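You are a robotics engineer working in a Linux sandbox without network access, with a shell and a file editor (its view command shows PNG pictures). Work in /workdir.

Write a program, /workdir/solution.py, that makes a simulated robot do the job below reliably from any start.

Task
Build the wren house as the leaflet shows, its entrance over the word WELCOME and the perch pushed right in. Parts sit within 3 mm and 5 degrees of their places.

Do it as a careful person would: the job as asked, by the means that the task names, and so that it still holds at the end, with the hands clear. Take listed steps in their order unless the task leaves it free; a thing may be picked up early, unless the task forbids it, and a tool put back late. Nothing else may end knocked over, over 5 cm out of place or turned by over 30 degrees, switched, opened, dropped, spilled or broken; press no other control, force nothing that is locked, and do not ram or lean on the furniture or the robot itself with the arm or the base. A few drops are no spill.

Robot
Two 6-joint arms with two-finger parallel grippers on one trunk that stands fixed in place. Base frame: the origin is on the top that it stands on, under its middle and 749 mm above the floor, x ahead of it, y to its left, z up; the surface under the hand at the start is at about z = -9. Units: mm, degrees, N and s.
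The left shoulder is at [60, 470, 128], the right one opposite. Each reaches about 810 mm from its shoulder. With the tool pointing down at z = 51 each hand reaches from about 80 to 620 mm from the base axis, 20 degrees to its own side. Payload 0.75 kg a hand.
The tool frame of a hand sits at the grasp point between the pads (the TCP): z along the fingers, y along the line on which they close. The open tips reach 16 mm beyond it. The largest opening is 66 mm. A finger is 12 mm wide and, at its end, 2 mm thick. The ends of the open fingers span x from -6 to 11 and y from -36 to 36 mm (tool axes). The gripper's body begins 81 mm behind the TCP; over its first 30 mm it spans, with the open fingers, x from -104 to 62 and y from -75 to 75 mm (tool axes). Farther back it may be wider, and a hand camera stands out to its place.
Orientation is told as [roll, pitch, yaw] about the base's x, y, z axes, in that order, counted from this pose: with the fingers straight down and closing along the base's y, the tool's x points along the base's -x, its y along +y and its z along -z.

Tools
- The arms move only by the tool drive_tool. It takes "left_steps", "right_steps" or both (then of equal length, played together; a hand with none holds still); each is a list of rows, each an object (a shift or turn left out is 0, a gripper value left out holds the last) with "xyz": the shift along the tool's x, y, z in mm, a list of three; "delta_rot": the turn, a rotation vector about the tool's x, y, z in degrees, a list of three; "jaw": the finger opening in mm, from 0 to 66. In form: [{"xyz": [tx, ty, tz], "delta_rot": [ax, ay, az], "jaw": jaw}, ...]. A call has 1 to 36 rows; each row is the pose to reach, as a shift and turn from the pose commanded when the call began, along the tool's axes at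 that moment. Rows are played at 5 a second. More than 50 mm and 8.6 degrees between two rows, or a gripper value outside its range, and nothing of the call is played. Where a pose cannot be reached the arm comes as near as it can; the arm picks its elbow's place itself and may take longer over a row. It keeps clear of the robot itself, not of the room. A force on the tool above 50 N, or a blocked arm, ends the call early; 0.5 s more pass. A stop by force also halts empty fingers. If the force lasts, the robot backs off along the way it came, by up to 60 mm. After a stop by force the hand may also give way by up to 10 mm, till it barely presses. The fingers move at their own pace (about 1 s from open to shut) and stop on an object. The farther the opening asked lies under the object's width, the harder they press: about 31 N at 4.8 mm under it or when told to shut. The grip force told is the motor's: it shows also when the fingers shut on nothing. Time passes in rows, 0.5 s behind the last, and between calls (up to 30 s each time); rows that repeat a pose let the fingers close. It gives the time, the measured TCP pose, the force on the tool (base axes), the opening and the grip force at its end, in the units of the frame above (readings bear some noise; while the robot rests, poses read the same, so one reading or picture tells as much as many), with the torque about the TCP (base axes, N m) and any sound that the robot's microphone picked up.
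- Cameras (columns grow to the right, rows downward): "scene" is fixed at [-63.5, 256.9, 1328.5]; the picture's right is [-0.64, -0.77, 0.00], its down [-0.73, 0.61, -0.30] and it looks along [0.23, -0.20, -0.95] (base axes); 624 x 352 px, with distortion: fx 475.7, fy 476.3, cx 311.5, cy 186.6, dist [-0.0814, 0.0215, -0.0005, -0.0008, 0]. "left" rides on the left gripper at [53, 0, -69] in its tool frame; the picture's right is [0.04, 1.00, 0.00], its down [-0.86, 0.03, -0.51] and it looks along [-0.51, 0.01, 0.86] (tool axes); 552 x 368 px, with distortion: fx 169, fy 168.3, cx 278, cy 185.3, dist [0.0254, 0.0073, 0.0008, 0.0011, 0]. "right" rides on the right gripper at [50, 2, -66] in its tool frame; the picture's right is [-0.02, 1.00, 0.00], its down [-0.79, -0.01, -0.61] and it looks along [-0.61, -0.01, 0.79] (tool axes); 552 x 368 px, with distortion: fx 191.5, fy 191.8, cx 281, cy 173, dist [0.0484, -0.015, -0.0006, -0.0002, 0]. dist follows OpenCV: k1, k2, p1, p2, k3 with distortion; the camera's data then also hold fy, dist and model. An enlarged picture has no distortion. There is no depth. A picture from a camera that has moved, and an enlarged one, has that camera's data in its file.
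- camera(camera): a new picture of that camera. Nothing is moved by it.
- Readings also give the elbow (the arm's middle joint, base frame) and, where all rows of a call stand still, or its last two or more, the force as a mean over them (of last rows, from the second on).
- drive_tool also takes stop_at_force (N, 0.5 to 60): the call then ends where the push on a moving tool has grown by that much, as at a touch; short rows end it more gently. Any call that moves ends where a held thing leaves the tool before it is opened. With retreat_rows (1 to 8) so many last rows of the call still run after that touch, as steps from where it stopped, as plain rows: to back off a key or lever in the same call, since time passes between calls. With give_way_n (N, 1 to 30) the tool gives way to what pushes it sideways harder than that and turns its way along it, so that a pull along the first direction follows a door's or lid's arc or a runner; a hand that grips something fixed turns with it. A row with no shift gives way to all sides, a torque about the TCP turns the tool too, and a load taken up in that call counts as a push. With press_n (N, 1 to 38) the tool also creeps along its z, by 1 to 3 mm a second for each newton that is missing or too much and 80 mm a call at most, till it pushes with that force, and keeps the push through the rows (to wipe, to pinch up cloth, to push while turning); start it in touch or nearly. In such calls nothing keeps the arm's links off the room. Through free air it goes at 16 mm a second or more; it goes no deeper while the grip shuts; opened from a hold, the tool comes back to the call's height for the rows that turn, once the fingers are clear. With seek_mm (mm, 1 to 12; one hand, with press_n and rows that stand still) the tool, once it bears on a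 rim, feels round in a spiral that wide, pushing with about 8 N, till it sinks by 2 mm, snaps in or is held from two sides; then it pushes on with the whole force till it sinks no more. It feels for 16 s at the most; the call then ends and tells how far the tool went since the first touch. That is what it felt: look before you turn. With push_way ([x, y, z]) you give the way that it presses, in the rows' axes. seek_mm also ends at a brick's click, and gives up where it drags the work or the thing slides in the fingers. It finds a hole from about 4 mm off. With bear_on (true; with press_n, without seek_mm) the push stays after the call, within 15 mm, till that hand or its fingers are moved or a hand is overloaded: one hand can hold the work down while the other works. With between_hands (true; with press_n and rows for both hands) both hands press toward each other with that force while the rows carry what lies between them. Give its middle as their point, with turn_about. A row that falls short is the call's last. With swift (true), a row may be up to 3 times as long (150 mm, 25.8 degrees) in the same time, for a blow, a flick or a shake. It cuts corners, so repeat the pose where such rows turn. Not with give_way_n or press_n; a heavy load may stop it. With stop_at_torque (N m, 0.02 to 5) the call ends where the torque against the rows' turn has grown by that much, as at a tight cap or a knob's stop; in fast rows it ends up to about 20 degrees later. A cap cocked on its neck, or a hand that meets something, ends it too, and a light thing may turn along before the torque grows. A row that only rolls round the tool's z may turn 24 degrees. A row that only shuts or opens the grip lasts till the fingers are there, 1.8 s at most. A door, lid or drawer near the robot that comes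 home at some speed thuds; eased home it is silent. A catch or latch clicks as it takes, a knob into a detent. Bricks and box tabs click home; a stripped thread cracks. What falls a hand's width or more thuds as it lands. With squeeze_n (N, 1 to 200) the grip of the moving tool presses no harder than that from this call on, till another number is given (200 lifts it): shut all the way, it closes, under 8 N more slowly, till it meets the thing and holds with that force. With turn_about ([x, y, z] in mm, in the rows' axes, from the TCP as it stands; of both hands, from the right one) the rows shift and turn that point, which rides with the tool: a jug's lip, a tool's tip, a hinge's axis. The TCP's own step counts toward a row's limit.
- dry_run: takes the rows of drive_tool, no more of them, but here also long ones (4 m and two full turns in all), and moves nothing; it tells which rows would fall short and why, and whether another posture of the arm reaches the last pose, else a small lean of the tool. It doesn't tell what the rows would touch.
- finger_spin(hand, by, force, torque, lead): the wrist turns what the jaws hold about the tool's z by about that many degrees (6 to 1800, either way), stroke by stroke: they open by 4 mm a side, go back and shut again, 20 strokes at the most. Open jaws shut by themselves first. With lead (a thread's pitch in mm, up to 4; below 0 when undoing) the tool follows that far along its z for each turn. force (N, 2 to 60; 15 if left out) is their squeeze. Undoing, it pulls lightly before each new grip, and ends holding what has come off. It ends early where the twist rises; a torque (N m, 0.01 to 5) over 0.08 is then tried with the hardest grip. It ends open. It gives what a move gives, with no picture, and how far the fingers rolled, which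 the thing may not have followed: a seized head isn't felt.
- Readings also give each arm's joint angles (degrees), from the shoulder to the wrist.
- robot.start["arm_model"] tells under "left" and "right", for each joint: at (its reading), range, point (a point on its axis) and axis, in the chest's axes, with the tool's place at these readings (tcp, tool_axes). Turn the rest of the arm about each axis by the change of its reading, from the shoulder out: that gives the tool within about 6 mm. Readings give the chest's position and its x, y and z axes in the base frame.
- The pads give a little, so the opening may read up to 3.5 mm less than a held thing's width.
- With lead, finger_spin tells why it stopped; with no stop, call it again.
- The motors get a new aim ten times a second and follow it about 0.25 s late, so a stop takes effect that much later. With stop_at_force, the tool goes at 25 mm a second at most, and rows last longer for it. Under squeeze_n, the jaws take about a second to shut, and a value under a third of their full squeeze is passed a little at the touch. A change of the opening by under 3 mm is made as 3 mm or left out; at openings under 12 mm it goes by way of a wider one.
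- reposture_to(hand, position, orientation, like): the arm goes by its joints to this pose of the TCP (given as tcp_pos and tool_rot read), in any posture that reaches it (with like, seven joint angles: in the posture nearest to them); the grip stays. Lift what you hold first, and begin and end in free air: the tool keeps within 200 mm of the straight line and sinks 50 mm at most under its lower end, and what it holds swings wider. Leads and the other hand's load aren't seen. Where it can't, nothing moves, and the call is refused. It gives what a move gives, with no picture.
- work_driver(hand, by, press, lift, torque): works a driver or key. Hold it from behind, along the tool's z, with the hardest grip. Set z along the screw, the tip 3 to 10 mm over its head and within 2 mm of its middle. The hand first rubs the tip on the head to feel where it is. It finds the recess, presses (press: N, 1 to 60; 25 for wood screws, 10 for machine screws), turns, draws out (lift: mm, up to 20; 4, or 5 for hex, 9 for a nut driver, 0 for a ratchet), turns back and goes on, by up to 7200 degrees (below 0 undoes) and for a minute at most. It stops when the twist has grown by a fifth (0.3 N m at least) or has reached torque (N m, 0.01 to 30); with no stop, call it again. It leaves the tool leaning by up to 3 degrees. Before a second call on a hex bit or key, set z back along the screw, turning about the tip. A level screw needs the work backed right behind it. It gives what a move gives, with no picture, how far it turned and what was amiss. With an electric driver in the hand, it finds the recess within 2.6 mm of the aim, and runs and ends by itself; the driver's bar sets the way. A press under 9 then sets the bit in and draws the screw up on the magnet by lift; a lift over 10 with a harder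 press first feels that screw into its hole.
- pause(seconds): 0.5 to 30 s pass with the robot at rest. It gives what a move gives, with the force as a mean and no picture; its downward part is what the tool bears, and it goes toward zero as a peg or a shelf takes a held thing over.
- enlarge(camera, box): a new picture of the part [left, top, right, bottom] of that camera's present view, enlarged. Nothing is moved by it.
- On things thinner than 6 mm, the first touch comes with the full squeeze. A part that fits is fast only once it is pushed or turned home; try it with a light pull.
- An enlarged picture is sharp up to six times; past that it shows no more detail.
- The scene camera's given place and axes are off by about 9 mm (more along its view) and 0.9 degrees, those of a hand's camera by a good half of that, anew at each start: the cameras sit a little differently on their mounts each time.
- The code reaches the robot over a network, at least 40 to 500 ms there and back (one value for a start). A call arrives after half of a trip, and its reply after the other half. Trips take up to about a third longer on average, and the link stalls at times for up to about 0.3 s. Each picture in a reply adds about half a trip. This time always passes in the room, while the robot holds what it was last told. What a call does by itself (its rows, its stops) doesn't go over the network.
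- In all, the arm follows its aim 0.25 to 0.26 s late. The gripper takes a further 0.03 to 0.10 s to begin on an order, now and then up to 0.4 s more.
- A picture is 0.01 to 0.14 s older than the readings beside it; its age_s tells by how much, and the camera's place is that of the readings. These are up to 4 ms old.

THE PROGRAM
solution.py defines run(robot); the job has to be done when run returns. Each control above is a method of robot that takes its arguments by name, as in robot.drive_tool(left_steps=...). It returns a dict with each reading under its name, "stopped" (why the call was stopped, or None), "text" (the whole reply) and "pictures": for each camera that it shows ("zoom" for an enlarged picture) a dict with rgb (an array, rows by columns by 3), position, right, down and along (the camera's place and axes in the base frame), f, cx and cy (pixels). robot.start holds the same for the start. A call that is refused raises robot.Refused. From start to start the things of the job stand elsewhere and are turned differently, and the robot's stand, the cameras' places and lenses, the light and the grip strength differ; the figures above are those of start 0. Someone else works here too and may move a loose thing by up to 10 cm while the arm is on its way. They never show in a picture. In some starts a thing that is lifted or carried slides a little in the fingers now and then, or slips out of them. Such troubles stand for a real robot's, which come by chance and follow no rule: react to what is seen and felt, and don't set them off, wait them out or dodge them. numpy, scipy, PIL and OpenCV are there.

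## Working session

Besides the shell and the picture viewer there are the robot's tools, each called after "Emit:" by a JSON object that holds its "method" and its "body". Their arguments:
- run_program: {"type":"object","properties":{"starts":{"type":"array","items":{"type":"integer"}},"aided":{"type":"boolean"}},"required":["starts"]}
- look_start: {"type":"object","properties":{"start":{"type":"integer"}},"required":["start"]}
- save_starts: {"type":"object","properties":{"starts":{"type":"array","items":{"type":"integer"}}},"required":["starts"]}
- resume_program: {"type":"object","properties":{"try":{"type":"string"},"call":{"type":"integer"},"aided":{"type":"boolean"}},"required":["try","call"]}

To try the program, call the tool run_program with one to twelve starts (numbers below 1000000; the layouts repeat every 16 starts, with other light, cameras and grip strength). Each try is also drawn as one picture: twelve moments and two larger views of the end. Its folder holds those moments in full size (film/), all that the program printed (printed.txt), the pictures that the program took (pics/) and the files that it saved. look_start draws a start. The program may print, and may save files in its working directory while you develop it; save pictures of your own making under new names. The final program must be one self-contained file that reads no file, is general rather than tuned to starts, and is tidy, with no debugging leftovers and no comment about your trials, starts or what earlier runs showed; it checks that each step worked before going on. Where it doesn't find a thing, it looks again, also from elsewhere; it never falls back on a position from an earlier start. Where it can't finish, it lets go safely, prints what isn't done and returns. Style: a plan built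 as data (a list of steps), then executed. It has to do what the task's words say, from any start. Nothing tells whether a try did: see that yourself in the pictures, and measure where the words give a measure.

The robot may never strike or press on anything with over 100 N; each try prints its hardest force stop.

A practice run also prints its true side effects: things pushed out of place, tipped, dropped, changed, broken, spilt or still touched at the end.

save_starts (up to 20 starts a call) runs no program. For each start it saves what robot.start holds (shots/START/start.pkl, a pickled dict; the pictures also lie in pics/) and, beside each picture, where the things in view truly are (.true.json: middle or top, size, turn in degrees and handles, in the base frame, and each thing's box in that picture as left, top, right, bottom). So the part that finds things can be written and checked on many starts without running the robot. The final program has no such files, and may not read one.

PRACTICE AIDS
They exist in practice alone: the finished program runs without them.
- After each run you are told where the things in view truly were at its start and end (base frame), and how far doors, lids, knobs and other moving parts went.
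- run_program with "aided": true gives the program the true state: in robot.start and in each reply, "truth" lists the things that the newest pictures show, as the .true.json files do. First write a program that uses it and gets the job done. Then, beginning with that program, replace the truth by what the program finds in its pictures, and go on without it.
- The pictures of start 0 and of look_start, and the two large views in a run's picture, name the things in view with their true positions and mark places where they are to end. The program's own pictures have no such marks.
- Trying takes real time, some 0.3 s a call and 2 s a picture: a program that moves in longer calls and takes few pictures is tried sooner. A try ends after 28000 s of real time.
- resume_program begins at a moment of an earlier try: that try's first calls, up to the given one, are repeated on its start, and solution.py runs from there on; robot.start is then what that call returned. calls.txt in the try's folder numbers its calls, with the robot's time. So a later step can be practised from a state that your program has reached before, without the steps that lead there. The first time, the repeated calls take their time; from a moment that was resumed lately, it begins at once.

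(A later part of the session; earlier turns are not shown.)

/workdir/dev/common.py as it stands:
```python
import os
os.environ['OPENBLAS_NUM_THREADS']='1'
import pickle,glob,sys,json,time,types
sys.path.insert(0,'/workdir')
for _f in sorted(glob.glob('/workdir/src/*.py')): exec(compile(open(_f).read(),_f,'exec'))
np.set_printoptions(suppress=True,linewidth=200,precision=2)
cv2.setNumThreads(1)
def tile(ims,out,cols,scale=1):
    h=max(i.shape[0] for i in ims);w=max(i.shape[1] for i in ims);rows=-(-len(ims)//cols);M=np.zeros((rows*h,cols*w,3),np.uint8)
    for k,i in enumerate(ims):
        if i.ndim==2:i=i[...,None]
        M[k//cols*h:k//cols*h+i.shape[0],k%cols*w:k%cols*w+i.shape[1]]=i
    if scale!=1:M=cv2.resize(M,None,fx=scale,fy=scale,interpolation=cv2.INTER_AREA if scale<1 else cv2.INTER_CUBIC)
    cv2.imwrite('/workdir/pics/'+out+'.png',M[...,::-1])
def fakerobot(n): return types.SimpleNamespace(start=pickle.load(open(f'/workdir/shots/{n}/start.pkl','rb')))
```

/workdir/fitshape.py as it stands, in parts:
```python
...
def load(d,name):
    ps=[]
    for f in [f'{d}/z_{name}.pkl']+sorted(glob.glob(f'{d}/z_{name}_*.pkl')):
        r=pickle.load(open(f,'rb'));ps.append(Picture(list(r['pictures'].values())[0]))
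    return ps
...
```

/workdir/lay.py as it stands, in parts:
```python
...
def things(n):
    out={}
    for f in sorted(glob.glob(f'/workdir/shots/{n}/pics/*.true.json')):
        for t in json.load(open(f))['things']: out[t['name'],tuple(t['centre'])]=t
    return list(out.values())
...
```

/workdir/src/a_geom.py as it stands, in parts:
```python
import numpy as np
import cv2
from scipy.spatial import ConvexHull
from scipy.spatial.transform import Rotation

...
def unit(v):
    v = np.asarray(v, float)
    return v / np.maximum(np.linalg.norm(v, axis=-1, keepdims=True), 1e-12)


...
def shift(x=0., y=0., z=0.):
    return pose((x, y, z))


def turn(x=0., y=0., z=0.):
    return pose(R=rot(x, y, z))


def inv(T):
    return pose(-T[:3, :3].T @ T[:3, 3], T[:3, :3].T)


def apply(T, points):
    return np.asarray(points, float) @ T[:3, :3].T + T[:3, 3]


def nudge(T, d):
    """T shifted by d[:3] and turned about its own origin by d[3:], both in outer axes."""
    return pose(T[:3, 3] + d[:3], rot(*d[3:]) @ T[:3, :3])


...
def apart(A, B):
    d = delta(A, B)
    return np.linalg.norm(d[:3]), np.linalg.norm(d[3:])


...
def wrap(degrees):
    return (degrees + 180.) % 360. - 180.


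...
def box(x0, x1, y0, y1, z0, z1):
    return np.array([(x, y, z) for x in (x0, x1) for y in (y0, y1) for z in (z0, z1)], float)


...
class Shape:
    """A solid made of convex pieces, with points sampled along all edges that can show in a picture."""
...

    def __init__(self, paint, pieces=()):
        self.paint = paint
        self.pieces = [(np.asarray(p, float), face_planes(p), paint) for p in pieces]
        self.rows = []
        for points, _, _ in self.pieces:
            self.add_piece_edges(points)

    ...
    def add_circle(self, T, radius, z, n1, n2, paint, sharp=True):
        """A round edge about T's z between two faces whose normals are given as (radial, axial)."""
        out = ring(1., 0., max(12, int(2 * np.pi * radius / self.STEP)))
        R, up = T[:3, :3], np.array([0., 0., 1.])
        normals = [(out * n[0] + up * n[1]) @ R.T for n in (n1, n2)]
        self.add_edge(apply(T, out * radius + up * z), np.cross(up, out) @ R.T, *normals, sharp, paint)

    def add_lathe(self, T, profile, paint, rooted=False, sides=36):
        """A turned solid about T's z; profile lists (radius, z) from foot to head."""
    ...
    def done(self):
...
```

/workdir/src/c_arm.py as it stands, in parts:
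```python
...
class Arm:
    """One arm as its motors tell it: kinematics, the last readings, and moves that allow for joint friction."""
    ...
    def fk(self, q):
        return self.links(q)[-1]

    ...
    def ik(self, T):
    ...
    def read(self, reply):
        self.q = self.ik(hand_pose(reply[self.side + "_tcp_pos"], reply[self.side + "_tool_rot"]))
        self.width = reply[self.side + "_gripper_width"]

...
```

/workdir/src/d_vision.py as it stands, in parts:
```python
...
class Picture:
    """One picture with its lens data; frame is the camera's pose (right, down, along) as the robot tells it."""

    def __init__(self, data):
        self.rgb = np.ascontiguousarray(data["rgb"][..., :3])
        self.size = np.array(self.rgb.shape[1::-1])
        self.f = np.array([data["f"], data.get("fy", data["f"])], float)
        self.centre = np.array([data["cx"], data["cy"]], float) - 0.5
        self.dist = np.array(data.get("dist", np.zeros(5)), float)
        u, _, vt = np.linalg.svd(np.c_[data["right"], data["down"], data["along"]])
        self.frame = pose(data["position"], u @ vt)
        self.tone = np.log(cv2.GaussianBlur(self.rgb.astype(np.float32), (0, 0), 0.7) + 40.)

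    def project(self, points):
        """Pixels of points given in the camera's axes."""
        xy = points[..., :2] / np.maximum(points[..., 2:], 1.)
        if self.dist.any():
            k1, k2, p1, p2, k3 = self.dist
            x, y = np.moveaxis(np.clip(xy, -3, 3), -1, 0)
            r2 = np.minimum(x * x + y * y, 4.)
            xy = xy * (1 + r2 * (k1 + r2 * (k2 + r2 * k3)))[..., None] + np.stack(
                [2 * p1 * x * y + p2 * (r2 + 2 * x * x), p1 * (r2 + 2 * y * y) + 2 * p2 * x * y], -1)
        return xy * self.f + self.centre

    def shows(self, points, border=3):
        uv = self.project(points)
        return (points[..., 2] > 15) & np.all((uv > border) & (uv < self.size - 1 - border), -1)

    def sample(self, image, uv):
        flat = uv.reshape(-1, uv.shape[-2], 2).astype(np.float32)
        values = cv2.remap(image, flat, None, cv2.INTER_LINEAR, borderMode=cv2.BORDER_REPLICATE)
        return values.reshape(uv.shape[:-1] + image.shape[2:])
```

View /workdir/pics/a.png

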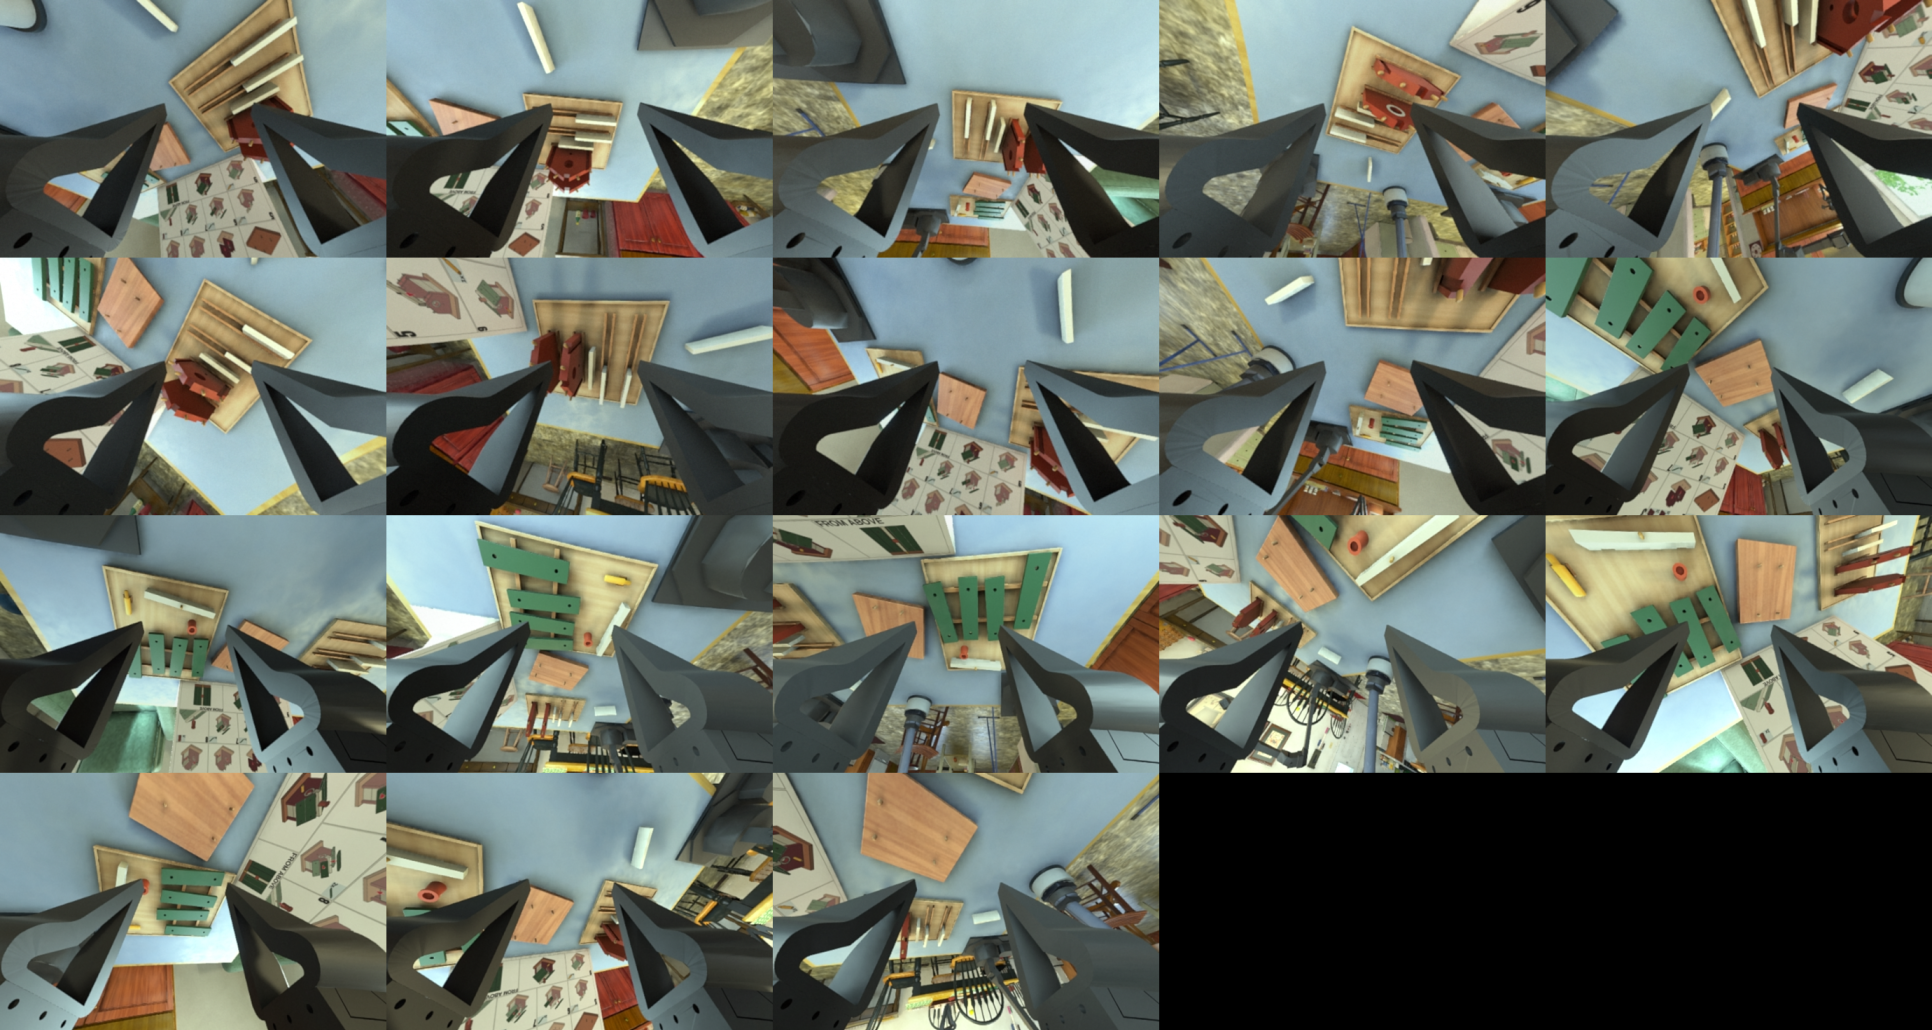

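View /workdir/pics/b.png

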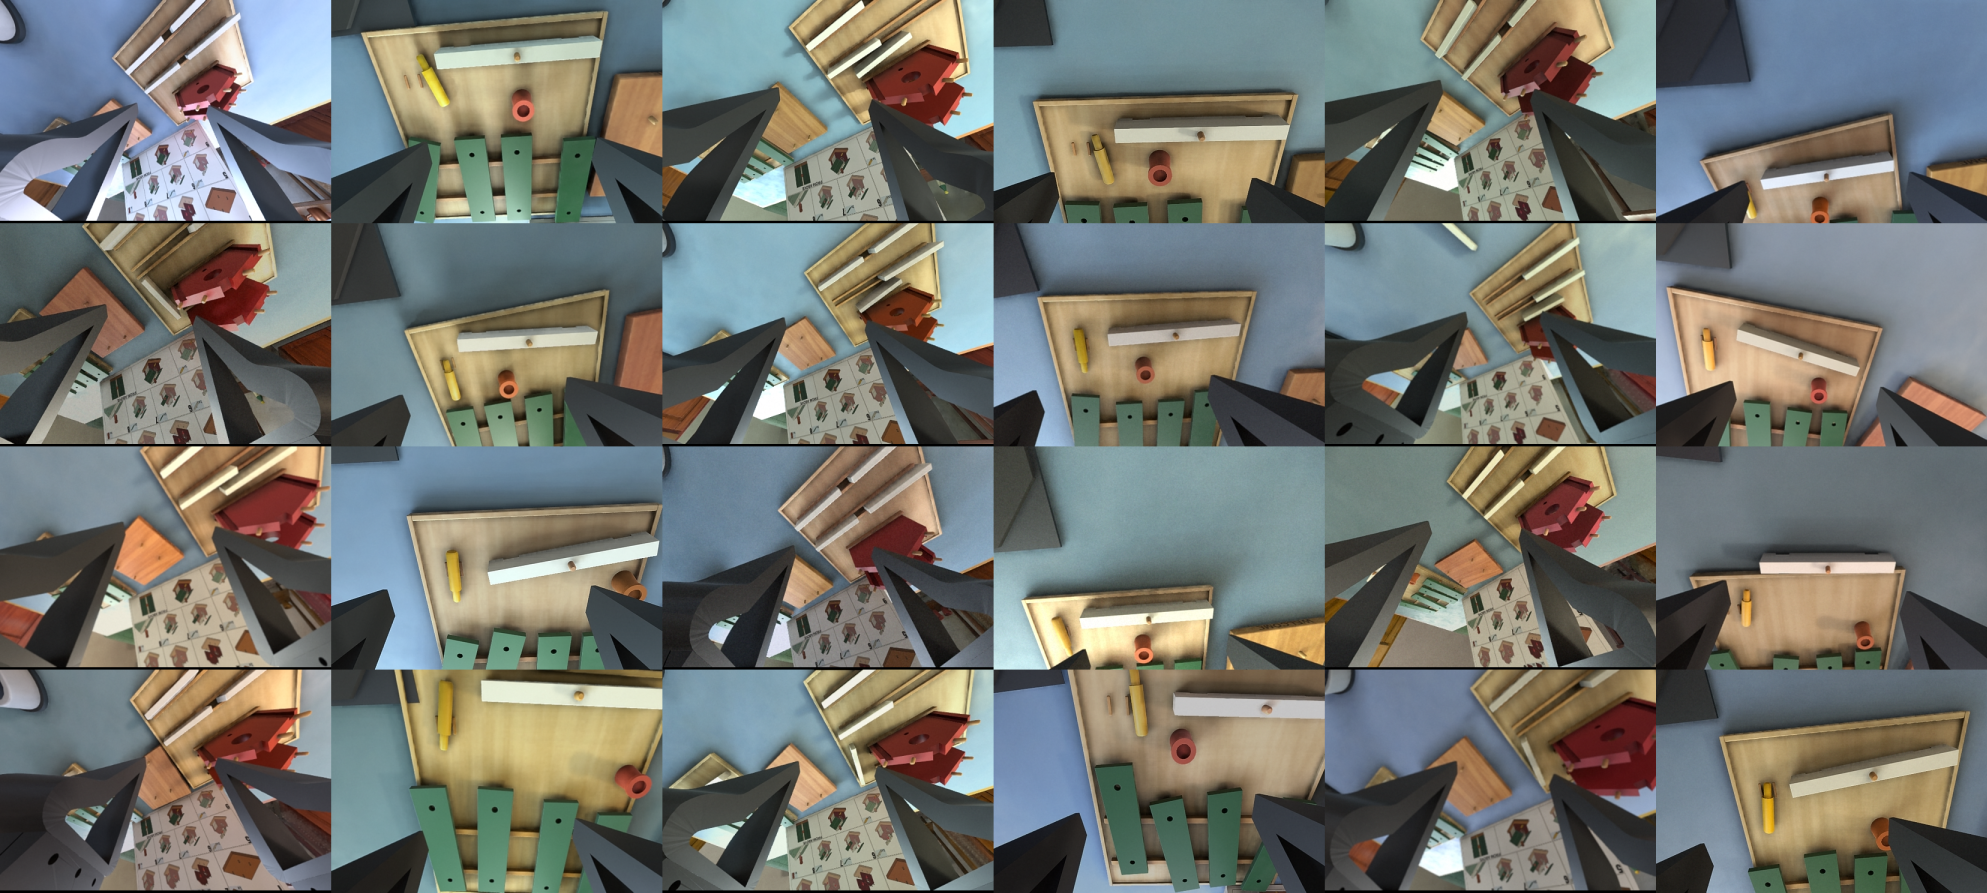

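```bash
cd /workdir
cd dev && python3 - <<'E'
from common import *
from lay import things
A={}
for n in range(16):
    ts=things(n);d={t['name']:np.array(t['size']) for t in ts}
    s=(d['wren house floor'][:2].sum()+d['roof slat'][1]+d['ridge beam'][0])/660
    z0=[t for t in ts if 'floor' in t['name']][0]['foot_top_z'][0]
    for t in ts:A.setdefault(t['name'],[]).append(np.r_[t['size'],np.array(t['foot_top_z'])-z0]/s)
    print(n,round(s,3),z0,end='; ')
print()
for k,v in A.items():print(k,np.mean(v,0),np.std(v,0),np.median(v,0)[3:])
E
```

```text
0 1.006 -9.0; 1 1.018 -4.0; 2 1.014 -8.0; 3 1.044 -10.0; 4 0.938 -8.0; 5 0.948 -9.0; 6 1.0 -4.0; 7 1.076 -6.0; 8 0.95 -7.0; 9 1.08 -9.0; 10 1.0 0.0; 11 1.0 -4.0; 12 0.962 -3.0; 13 1.038 -1.0; 14 1.068 -9.0; 15 0.994 -5.0; 
wren house floor [160.01 179.96  31.91   0.    31.91] [0.1  0.3  0.28 0.   0.39] [ 0.   31.91]
entrance gable [135.96  15.93 123.01   7.93 131.07] [0.27 0.2  0.36 0.39 0.43] [  7.98 131.05]
plain gable [135.96  15.93 123.01   7.93 131.07] [0.27 0.2  0.36 0.39 0.43] [  7.98 131.05]
side board [104.98   9.98  40.03   7.79  47.78] [0.32 0.29 0.29 1.05 1.08] [ 7.95 47.9 ]
roof slat [ 40.03 160.01   9.05  15.77  24.63] [0.29 0.1  0.29 1.23 0.97] [15.91 24.43]
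ridge beam [160.01  13.94  42.02   7.11  49.44] [0.1  0.23 0.26 1.92 1.95] [ 7.58 49.99]
chimney pot [23.98 23.98 36.07  7.64 43.77] [0.24 0.24 0.27 0.58 0.54] [ 7.78 43.87]
perch [11.96 11.96 56.95  7.64 19.86] [0.26 0.26 0.27 0.58 0.78] [ 7.78 19.94]
roof rack [254.33 294.96  15.83   0.    15.71] [15.32 18.59  1.08  0.    1.24] [ 0.  15.9]
wall rack [259.84 279.96  19.98   0.    19.91] [0.4  0.36 0.23 0.   0.31] [ 0. 20.]
wren house leaflet [401.82 184.64 253.53   0.   254.16] [10.45  4.8   6.59  0.    6.23] [  0.  254.8]
```

```bash
cd /workdir && python3 - <<'E'
s=open('src/a_geom.py').read()
s=s.replace('''    def __init__(self, paint, pieces=()):
        self.paint = paint
''','''    def __init__(self, paint, pieces=(), bevel=0.):
        self.paint, self.bevel = paint, bevel
''')
open('src/a_geom.py','w').write(s)
E
cat > src/b_parts.py <<'E'


# ---------------------------------------------------------------- the kit, at its nominal size

PINE, RED, WHITE, GREEN, CLAY, YELLOW, DOWEL, METAL = range(8)
FLOOR_THICKNESS, PEG_HEIGHT, PEG_RADIUS = 20., 12., 3.
MIDDLE, HALF_SPAN = 15., 56.6           # the gables stand this far either side of the house's middle
APEX, PITCH = 128., 35.
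UPPER_PEG, LOWER_PEG = 31.75, 72.55     # along the slope, from the apex
PERCH_HEIGHT, TENON = 40., 15.
FLOOR_PEGS = [(x, MIDDLE + y) for x in (-30., 30.) for y in (-HALF_SPAN, HALF_SPAN)]


def on_slope(side, distance):
    return shift(z=APEX) @ turn(y=side * PITCH) @ shift(x=side * distance)


def add_peg(shape, T):
    shape.add_lathe(T, [(PEG_RADIUS, 0), (PEG_RADIUS, PEG_HEIGHT - 1.5), (PEG_RADIUS - 1.2, PEG_HEIGHT)], DOWEL, True, 24)


def floor_shape():
    """Origin in the middle of the top; WELCOME is on the -y edge, the one farther from the pegs."""
    shape = Shape(PINE, [box(-80, 80, -90, 90, -FLOOR_THICKNESS, 0)])
    for x, y in FLOOR_PEGS:
        add_peg(shape, shift(x, y))
    return shape.done()


def gable_shape(entrance):
    """Origin in the middle of the foot; the grooves are on the +y face."""
    def strip(x0, x1, back):
        return [(x, y, z) for x in (x0, x1) for y in (-8, back) for z in (0, APEX - abs(x) * np.tan(np.radians(PITCH)))]

    pieces = [box(-7.35, 7.35, -8, 8, 0, 112)]
    for k in (-1, 1):
        pieces += [strip(k * 7.35, k * 48.6, 8), strip(k * 48.6, k * 59.4, 3.1), strip(k * 59.4, k * 66, 8)]
    shape = Shape(RED, pieces)
    for k in (-1, 1):
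        for distance in (UPPER_PEG, LOWER_PEG):
            add_peg(shape, on_slope(k, distance))
        if entrance:
            for z, radius in [(78, 14), (PERCH_HEIGHT, 4)] + [(78, 21)] * (k > 0):
                shape.add_circle(shift(z=z) @ turn(x=90 * k), radius, 8, (0, 1), (0, 1), RED)
    return shape.done()


def slat_shape():
    shape = Shape(GREEN, [box(-20, 20, -80, 80, 0, 9)])
    for y in (-HALF_SPAN, HALF_SPAN):
        shape.add_circle(shift(y=y), 3.6, 9, (0, 1), (0, 1), GREEN)
    return shape.done()


def beam_shape():
    cuts = [-80, -65.4, -47.6, 47.6, 65.4, 80]
    shape = Shape(WHITE, [box(cuts[k], cuts[k + 1], -7, 7, 5 * (k % 2), 30) for k in range(5)])
    add_peg(shape, shift(z=30))
    return shape.done()


def pot_shape():
    shape = Shape(CLAY)
    shape.add_lathe(pose(), [(12, 0), (9.65, 31), (12, 31), (12, 36)], CLAY)
    shape.add_circle(pose(), 7, 36, (0, 1), (0, 1), CLAY)
    return shape.done()


def perch_shape():
    """Origin at the shoulder; the thin end points along +z."""
    shape = Shape(YELLOW)
    shape.add_lathe(pose(), [(5, -42), (6, -41), (6, 0), (4, 0), (4, TENON - 1.5), (3, TENON)], YELLOW)
    return shape.done()


SHAPES = {"floor": floor_shape(), "entrance gable": gable_shape(True), "plain gable": gable_shape(False),
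          "board": Shape(WHITE, [box(-52.5, 52.5, -5, 5, 0, 40)], 1.).done(), "slat": slat_shape(),
          "beam": beam_shape(), "pot": pot_shape(), "perch": perch_shape()}
E
cat > src/e_world.py <<'E'


# ---------------------------------------------------------------- what is where

def twists(origin, axes=np.eye(3)):
    """The motion (about the base origin) of a mm along and a degree about each of three axes through a point."""
    spin = np.radians(axes)
    return np.block([[axes, np.cross(origin, spin.T).T], [np.zeros((3, 3)), spin]])


class Belief:
    """A Kalman filter over everything that isn't known exactly."""

    def __init__(self):
        self.mean, self.cov = np.zeros(0), np.zeros((0, 0))

    def add(self, sigmas):
        slots = len(self.mean) + np.arange(len(sigmas))
        self.mean, self.cov = np.pad(self.mean, (0, len(sigmas))), np.pad(self.cov, (0, len(sigmas)))
        self.loosen(slots, sigmas)
        return slots

    def loosen(self, slots, sigmas, keep=1.):
        self.mean[slots] *= keep
        self.cov[slots] *= keep
        self.cov[:, slots] *= keep
        spread = np.diag(sigmas) if np.ndim(sigmas) == 1 else sigmas
        self.cov[np.ix_(slots, slots)] += spread @ spread.T

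    def columns(self, slots, block):
        full = np.zeros((len(block), len(self.mean)))
        full[:, slots] = block
        return full

    def posterior(self, H):
        cov = np.linalg.solve(np.eye(len(H)) + self.cov @ H, self.cov)
        return (cov + cov.T) / 2

    def step(self, prior, H, g):
        """One Gauss-Newton step on normal equations that were set up at the present mean."""
        self.mean = prior + self.posterior(H) @ (g + H @ (self.mean - prior))


class Hand:
    """Where an arm's tool and camera truly are: the readings, corrected by what the pictures have shown."""

    PLAY = np.array([0.6, 0.6, 0.6, 0.15, 0.15, 0.15])

    def __init__(self, belief, arm):
        self.belief, self.arm = belief, arm
        self.base = belief.add([3., 3., 3., 0.3, 0.3, 0.3])
        self.joints = belief.add([0.4, 0.6, 0.8, 3.5, 3.5, 3.5])
        self.play = belief.add(self.PLAY)
        self.mount = belief.add([3.5, 3.5, 4., 0.4, 0.4, 0.4])
        self.seen_at = arm.q

    def stand(self):
        return nudge(pose(self.arm.shoulder), self.belief.mean[self.base]) @ pose(-self.arm.shoulder)

    def links(self, q):
        stand = self.stand()
        return [stand @ T for T in self.arm.links(q + self.belief.mean[self.joints])]

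    def pose(self, q=None):
        return nudge(self.links(self.arm.q if q is None else q)[-1], self.belief.mean[self.play])

    def joints_for(self, T):
        play = self.belief.mean[self.play]
        return self.arm.ik(inv(self.stand()) @ nudge(T, -play)) - self.belief.mean[self.joints]

    def motions(self, q=None):
        links = self.links(self.arm.q if q is None else q)
        joints = [twists(T[:3, 3], T[:3, :3])[:, k] for T, k in zip(links, (5, 4, 4, 5, 4, 5))]
        block = np.c_[twists(self.arm.shoulder), np.transpose(joints), twists(links[-1][:3, 3])]
        return self.belief.columns(np.r_[self.base, self.joints, self.play], block)

    def lens(self):
        return nudge(self.arm.told_mount, self.belief.mean[self.mount])

    def camera(self, q=None):
        return self.pose(q) @ self.lens()

    def camera_motions(self, q):
        return self.motions(q) + self.belief.columns(self.mount, twists(self.camera(q)[:3, 3], self.pose(q)[:3, :3]))

    def arrive(self, q):
        """What the correction leaves unexplained changes with the posture."""
        mm, degrees = apart(self.arm.fk(self.seen_at), self.arm.fk(q))
        way = (mm + 2 * degrees) / 120.
        keep = np.exp(-way ** 2 - 0.3 * way)
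        self.belief.loosen(self.play, self.PLAY * np.sqrt(1 - keep ** 2), keep)
        self.seen_at = q
E
python3 - <<'E'
s=open('/workdir/src/d_vision.py').read()
s=s.replace('''    def __init__(self, data):
''','''    def __init__(self, data, hand=None):
''').replace('''        self.tone =''','''        self.hand = hand
        self.q = hand.arm.ik(self.frame @ inv(hand.arm.told_mount)) if hand else None
        self.tone =''').replace('''    def project(''','''    def camera(self):
        return self.hand.camera(self.q)

    def project(''')
open('/workdir/src/d_vision.py','w').write(s)
E
cat gf.py | head -40
```

```text
from gv import *
def finger(p,k,jaw):
    # tip x0,x1 ; x0,x1 at z=-32 ; inner y at tip, at -32; thickness tip, at -32; tip z
    pts=[(x,k*(jaw/2+y),z) for z,xs,ys in((p[8],p[0:2],(p[4],p[4]+p[6])),(-32,p[2:4],(p[5],p[5]+p[7]))) for x in xs for y in ys]
    return np.array(pts)
EDG=[(0,1),(2,3),(0,2),(1,3),(0,4),(1,5),(2,6),(3,7)]
obs=[]
for k in range(4):
    r=pickle.load(open(d+'/m_j%d.pkl'%k,'rb'))
    for pic in load(d,'j%d'%k):
        obs.append((pic,inv(nudge(inv(tools(r,'right')[0])@pic.frame,cal['right'][:6])),r['right_gripper_width'],0))
for k in range(4): obs.append(hview(k,2)+(k+1,))
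x=np.r_[-1.5,6.5,-15,20,0,0,1.5,17,16,np.zeros(30)];x0=x.copy()
def pts(x,o):
    pic,M,jaw,g=o;M=inv(nudge(inv(M),x[9:15])) if g==0 else M@nudge(pose(),x[9+6*g:15+6*g]);out=[];vis=[];eye=inv(M)[:3,3]
    for k in(-1,1):
        V=finger(x,k,jaw);pl=face_planes(V)
        for a,b in EDG:
            t=np.linspace(.1,.9,4 if b<4 else 25);P=V[a]+np.outer(t,V[b]-V[a]);out.append(np.stack([pic.project(apply(M,P)),pic.project(apply(M,P+.1*unit(V[b]-V[a])))],1))
            on=abs(pl[:,:3]@P[1]+pl[:,3])<1e-2;f=(pl[on,:3]@eye+pl[on,3]>0);vis.append(pic.shows(apply(M,P))&f.any()&((g==0)|~f.all()))
    return np.vstack(out),np.concatenate(vis)
for R in(12,10,8,6,4,3,3):
    meas=[]
    for o in obs:
        U,vis=pts(x,o);t=unit(U[:,1]-U[:,0]);n=np.c_[-t[:,1],t[:,0]];off,w=search(o[0],U[:,0],n,R);meas.append((U[:,0]+off[:,None]*n,n,w*vis))
    def res(x): return np.r_[np.concatenate([((pts(x,o)[0][:,0]-u)*n).sum(1)*w for o,(u,n,w) in zip(obs,meas)]),(x-x0)*np.r_[[.1]*8,10,[1,1,1,3,3,3]*5]]
    s=least_squares(res,x,loss='cauchy',f_scale=max(.5,R/6),max_nfev=4);x=s.x
print(x,np.median(abs(s.fun[s.fun!=0])))
ims=[]
for o in [obs[i] for i in(0,1,3,5,8,9)]:
    im=(255*(o[0].rgb/255.)**.6).astype(np.uint8);U,vis=pts(x,o)
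    for u in U[vis,0]: cv2.circle(im,tuple(np.round(u*16).astype(int)),12,(255,0,0),-1,cv2.LINE_AA,4)
    ims.append(im)
mont(ims,'/tmp/m.png',3,1)
```

```bash
cd /workdir && cat >> src/b_parts.py <<'E'

# The gripper in its tool frame. Finger sections are (z, from x, to x, from y, to y), y counted from the pad.
FINGERTIP = np.array([2.7, 0., 16.3])
FINGER_SECTIONS = [(16.3, -2., 7.7, 0.2, 1.5), (-32., -14.7, 19.4, 3.6, 20.6), (-60., -22., 26., 4., 24.)]


def finger_shape(side):
    sections = [box(x0, x1, side * y0, side * y1, z, z)[::2] for z, x0, x1, y0, y1 in FINGER_SECTIONS]
    return Shape(METAL, [np.vstack(pair) for pair in zip(sections, sections[1:])]).done()


FINGERS = {side: finger_shape(side) for side in (-1, 1)}
PALM = Shape(METAL, [box(-17, 20, -60, 60, -81, -60), box(-33, 27, -75, 75, -108, -81), box(36, 68, -20, 20, -94, -63),
                     box(-115, -33, -22, 22, -150, -102), box(-35, 35, -35, 35, -225, -108)]).done()
FOREARM = Shape(METAL, [box(-32, 32, -36, 36, -30, 320)]).done()
E
cat > src/f_survey.py <<'E'


# ---------------------------------------------------------------- first survey

def plan_grid(step, z):
    """Points all over the work top at one height: rows along x, columns along y."""
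    x, y = np.meshgrid(np.arange(60., 680., step), np.arange(-540., 540., step), indexing="ij")
    return np.stack([x, y, np.full_like(x, z)], -1)


def landmarks(picture):
    """Distinct spots of a picture, found as they look from above: places, turns, looks and rays."""
    step, camera = 1.1, picture.camera()
    grid = plan_grid(step, 10.)
    seen = apply(inv(camera), grid)
    uv = picture.project(seen)
    usable = picture.shows(seen, 6) & (picture.sample(picture.fingers(), uv) == 0)
    grey = picture.tone @ np.float32([0.7, 0.5, -0.2])
    above = cv2.normalize(picture.sample(grey, uv), None, 0, 255, cv2.NORM_MINMAX, cv2.CV_8U)
    spots, looks = cv2.SIFT_create(1200, 4, 0.012, 8, 1.4, enable_precise_upscale=True).detectAndCompute(above, usable.astype(np.uint8))
    places = grid[0, 0] + step * np.array([(s.pt[1], s.pt[0], 0) for s in spots]).reshape(-1, 3)
    return places, np.array([s.angle for s in spots]), looks, unit(apply(inv(camera), places))


def shared_rays(first, second):
    (places1, turns1, looks1, rays1), (places2, turns2, looks2, rays2) = first, second
    if min(len(places1), len(places2)) < 10:
        return rays1[:0], rays2[:0]
    unlike = 1 - unit(np.sqrt(looks1)) @ unit(np.sqrt(looks2)).T
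    unlike[(cdist(places1, places2) > 110) | (abs(wrap(turns1[:, None] - turns2)) > 30)] = 0.2
    best, two = unlike.argmin(1), np.partition(unlike, 1, 1)
    sure = (two[:, 0] < 0.6 * two[:, 1]) & (two[:, 0] < 0.07) & (unlike.argmin(0)[best] == np.arange(len(best)))
    return rays1[sure], rays2[best[sure]]


def calibrate(belief, pictures):
    """Corrects joint readings and camera mounts so that the rays to the same spots meet."""
    marks = [landmarks(picture) for picture in pictures]
    pairs = [(i, j, *shared_rays(marks[i], marks[j])) for i, j in combinations(range(len(pictures)), 2)]
    pairs = [pair for pair in pairs if len(pair[2]) >= 5]
    prior = belief.mean.copy()
    for tolerance in np.geomspace(0.1, 0.003, 16):
        cameras = [picture.camera() for picture in pictures]
        motions = [picture.hand.camera_motions(picture.q) for picture in pictures]
        for picture, motion in zip(pictures, motions):
            motion[:, picture.hand.play] = 0
        H, g, agreed = np.zeros_like(belief.cov), np.zeros_like(prior), 0
        for i, j, rays1, rays2 in pairs:
            d1, d2 = rays1 @ cameras[i][:3, :3].T, rays2 @ cameras[j][:3, :3].T
            m1, m2 = np.cross(cameras[i][:3, 3], d1), np.cross(cameras[j][:3, 3], d2)
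            baseline = cameras[j][:3, 3] - cameras[i][:3, 3]
            lever = np.linalg.norm(np.c_[np.cross(baseline, d1), np.cross(baseline, d2)], axis=1) + 5
            miss = (d1 * m2 + d2 * m1).sum(1) / lever
            J = np.c_[np.cross(d1, d2), np.cross(d1, m2) + np.cross(m1, d2)] / lever[:, None] @ (motions[i] - motions[j])
            weight = 1 / (1 + (miss / tolerance) ** 2) ** 2 / 0.004 ** 2 / (1 + len(miss) / 15)
            H, g, agreed = H + (J.T * weight) @ J, g - J.T @ (weight * miss), agreed + (abs(miss) < tolerance).sum()
        belief.step(prior, H, g)
    belief.cov = belief.posterior(H / 3)
    return agreed, sum(len(p[2]) for p in pairs), len(pairs)
E
python3 - <<'E'
s=open('/workdir/src/a_geom.py').read()
s=s.replace('import numpy as np\nimport cv2\n','from itertools import combinations, product\n\nimport cv2\nimport numpy as np\n').replace('from scipy.spatial.transform','from scipy.spatial.distance import cdist\nfrom scipy.spatial.transform')
open('/workdir/src/a_geom.py','w').write(s)
s=open('/workdir/src/d_vision.py').read()
s=s.replace('''        self.q = hand.arm.ik(self.frame @ inv(hand.arm.told_mount)) if hand else None
''','''        if hand:
            self.q, self.width = hand.arm.ik(self.frame @ inv(hand.arm.told_mount)), hand.arm.width
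''')
s+='''
    def fingers(self):
        """Mask of the camera's own fingers."""
        mask = np.zeros(self.rgb.shape[:2], np.uint8)
        for side, shape in FINGERS.items():
            points = apply(inv(self.hand.lens()) @ shift(y=side * self.width / 2), shape.points)
            uv = self.project(points[points[:, 2] > 3])
            cv2.fillConvexPoly(mask, cv2.convexHull(uv.astype(np.int32)), 1)
        return cv2.dilate(mask, np.ones((int(self.f[0] / 20),) * 2))
'''
open('/workdir/src/d_vision.py','w').write(s)
E
cat > dev/t_cal.py <<'E'
from common import *
def job(n):
    L=pickle.load(open(f'/workdir/runs/012_start{n}/survey.pkl','rb'));out=[]
    for col in(4,5):
        t=time.time();b=Belief();H={s:Hand(b,Arm(fakerobot(n),s)) for s in('left','right')}
        pics=[Picture(l[col],H[l[0]]) for l in L]
        r=calibrate(b,pics);out.append((b,H,pics,r,time.time()-t))
    d=np.array([apart(a.camera(),c.camera()) for a,c in zip(out[0][2],out[1][2])])
    b,H=out[0][:2];pickle.dump((b.mean,b.cov),open(f'/tmp/cal{n}.pkl','wb'))
    return n,out[0][3],out[1][3],round(out[0][4]),d.mean(0),b.mean[H['left'].joints],b.mean[H['left'].mount][:3],np.sqrt(np.diag(b.cov))[H['left'].mount][:3]
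from multiprocessing import Pool
for r in Pool(2).map(job,range(12)):print(*r)
E
cd dev && python3 t_cal.py | sed 's/np.int64//g'
```

```text
0 ((381), 536, 40) ((165), 336, 30) 3 [3.67 0.6 ] [-0.25  0.29 -0.78  3.42 -0.91  1.63] [-2.6  -5.19  1.6 ] [1.25 1.65 2.62]
1 ((607), 917, 64) ((136), 253, 22) 3 [2.88 0.58] [ 0.14  0.01  0.26 -0.55 -0.83  3.05] [ 3.96 -1.22 -1.71] [1.17 1.32 2.27]
2 ((343), 581, 45) ((134), 264, 25) 3 [4.3 0.4] [-0.13 -0.01 -0.43 -1.41  0.63  4.02] [-5.93 -0.25  4.23] [1.46 1.67 2.95]
3 ((438), 724, 54) ((294), 575, 50) 3 [3.03 0.25] [ 0.   -0.03 -0.01  1.88  1.69 -0.08] [ 1.76 -0.6  -2.44] [1.19 1.47 2.16]
4 ((394), 637, 53) ((212), 424, 39) 3 [1.86 0.25] [-0.08 -0.01  0.35  0.8   1.04  0.82] [-3.98  3.13  2.76] [1.13 1.36 2.18]
5 ((259), 379, 34) ((216), 368, 32) 3 [2.52 0.45] [ 0.19 -0.02  0.13 -0.84  0.66 -0.56] [-2.15 -1.7  -1.14] [1.73 1.61 3.54]
6 ((334), 546, 41) ((127), 247, 26) 3 [1.77 0.3 ] [-0.01  0.08  0.28 -2.72 -2.63 -1.63] [ 3.11 -0.23 -2.46] [1.71 1.91 3.29]
7 ((366), 627, 52) ((136), 330, 33) 4 [2.3  0.34] [-0.15  0.03  0.39  0.04 -2.33  2.74] [ 0.83 -5.47 -6.65] [1.29 1.53 2.43]
8 ((251), 394, 36) ((188), 374, 43) 3 [3.85 0.58] [ 0.03 -0.18 -0.17 -2.62  1.9   4.11] [-0.49  1.74  0.55] [1.57 1.4  2.95]
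9 ((366), 548, 40) ((210), 369, 36) 3 [2.21 0.45] [ 0.16 -0.1   0.06 -1.99  1.06  2.31] [-3.14 -5.91 -2.46] [1.47 1.46 2.4 ]
10 ((390), 592, 48) ((163), 341, 37) 4 [2.61 0.36] [-0.05 -0.01 -0.1   1.67 -0.32 -0.53] [ 0.62 -2.3  -3.19] [1.31 1.56 2.41]
11 ((350), 556, 47) ((122), 225, 28) 3 [3.13 0.3 ] [-0.09 -0.09 -0.04 -0.61  0.02  5.84] [ 6.88  1.06 -1.06] [1.49 1.69 2.69]
```

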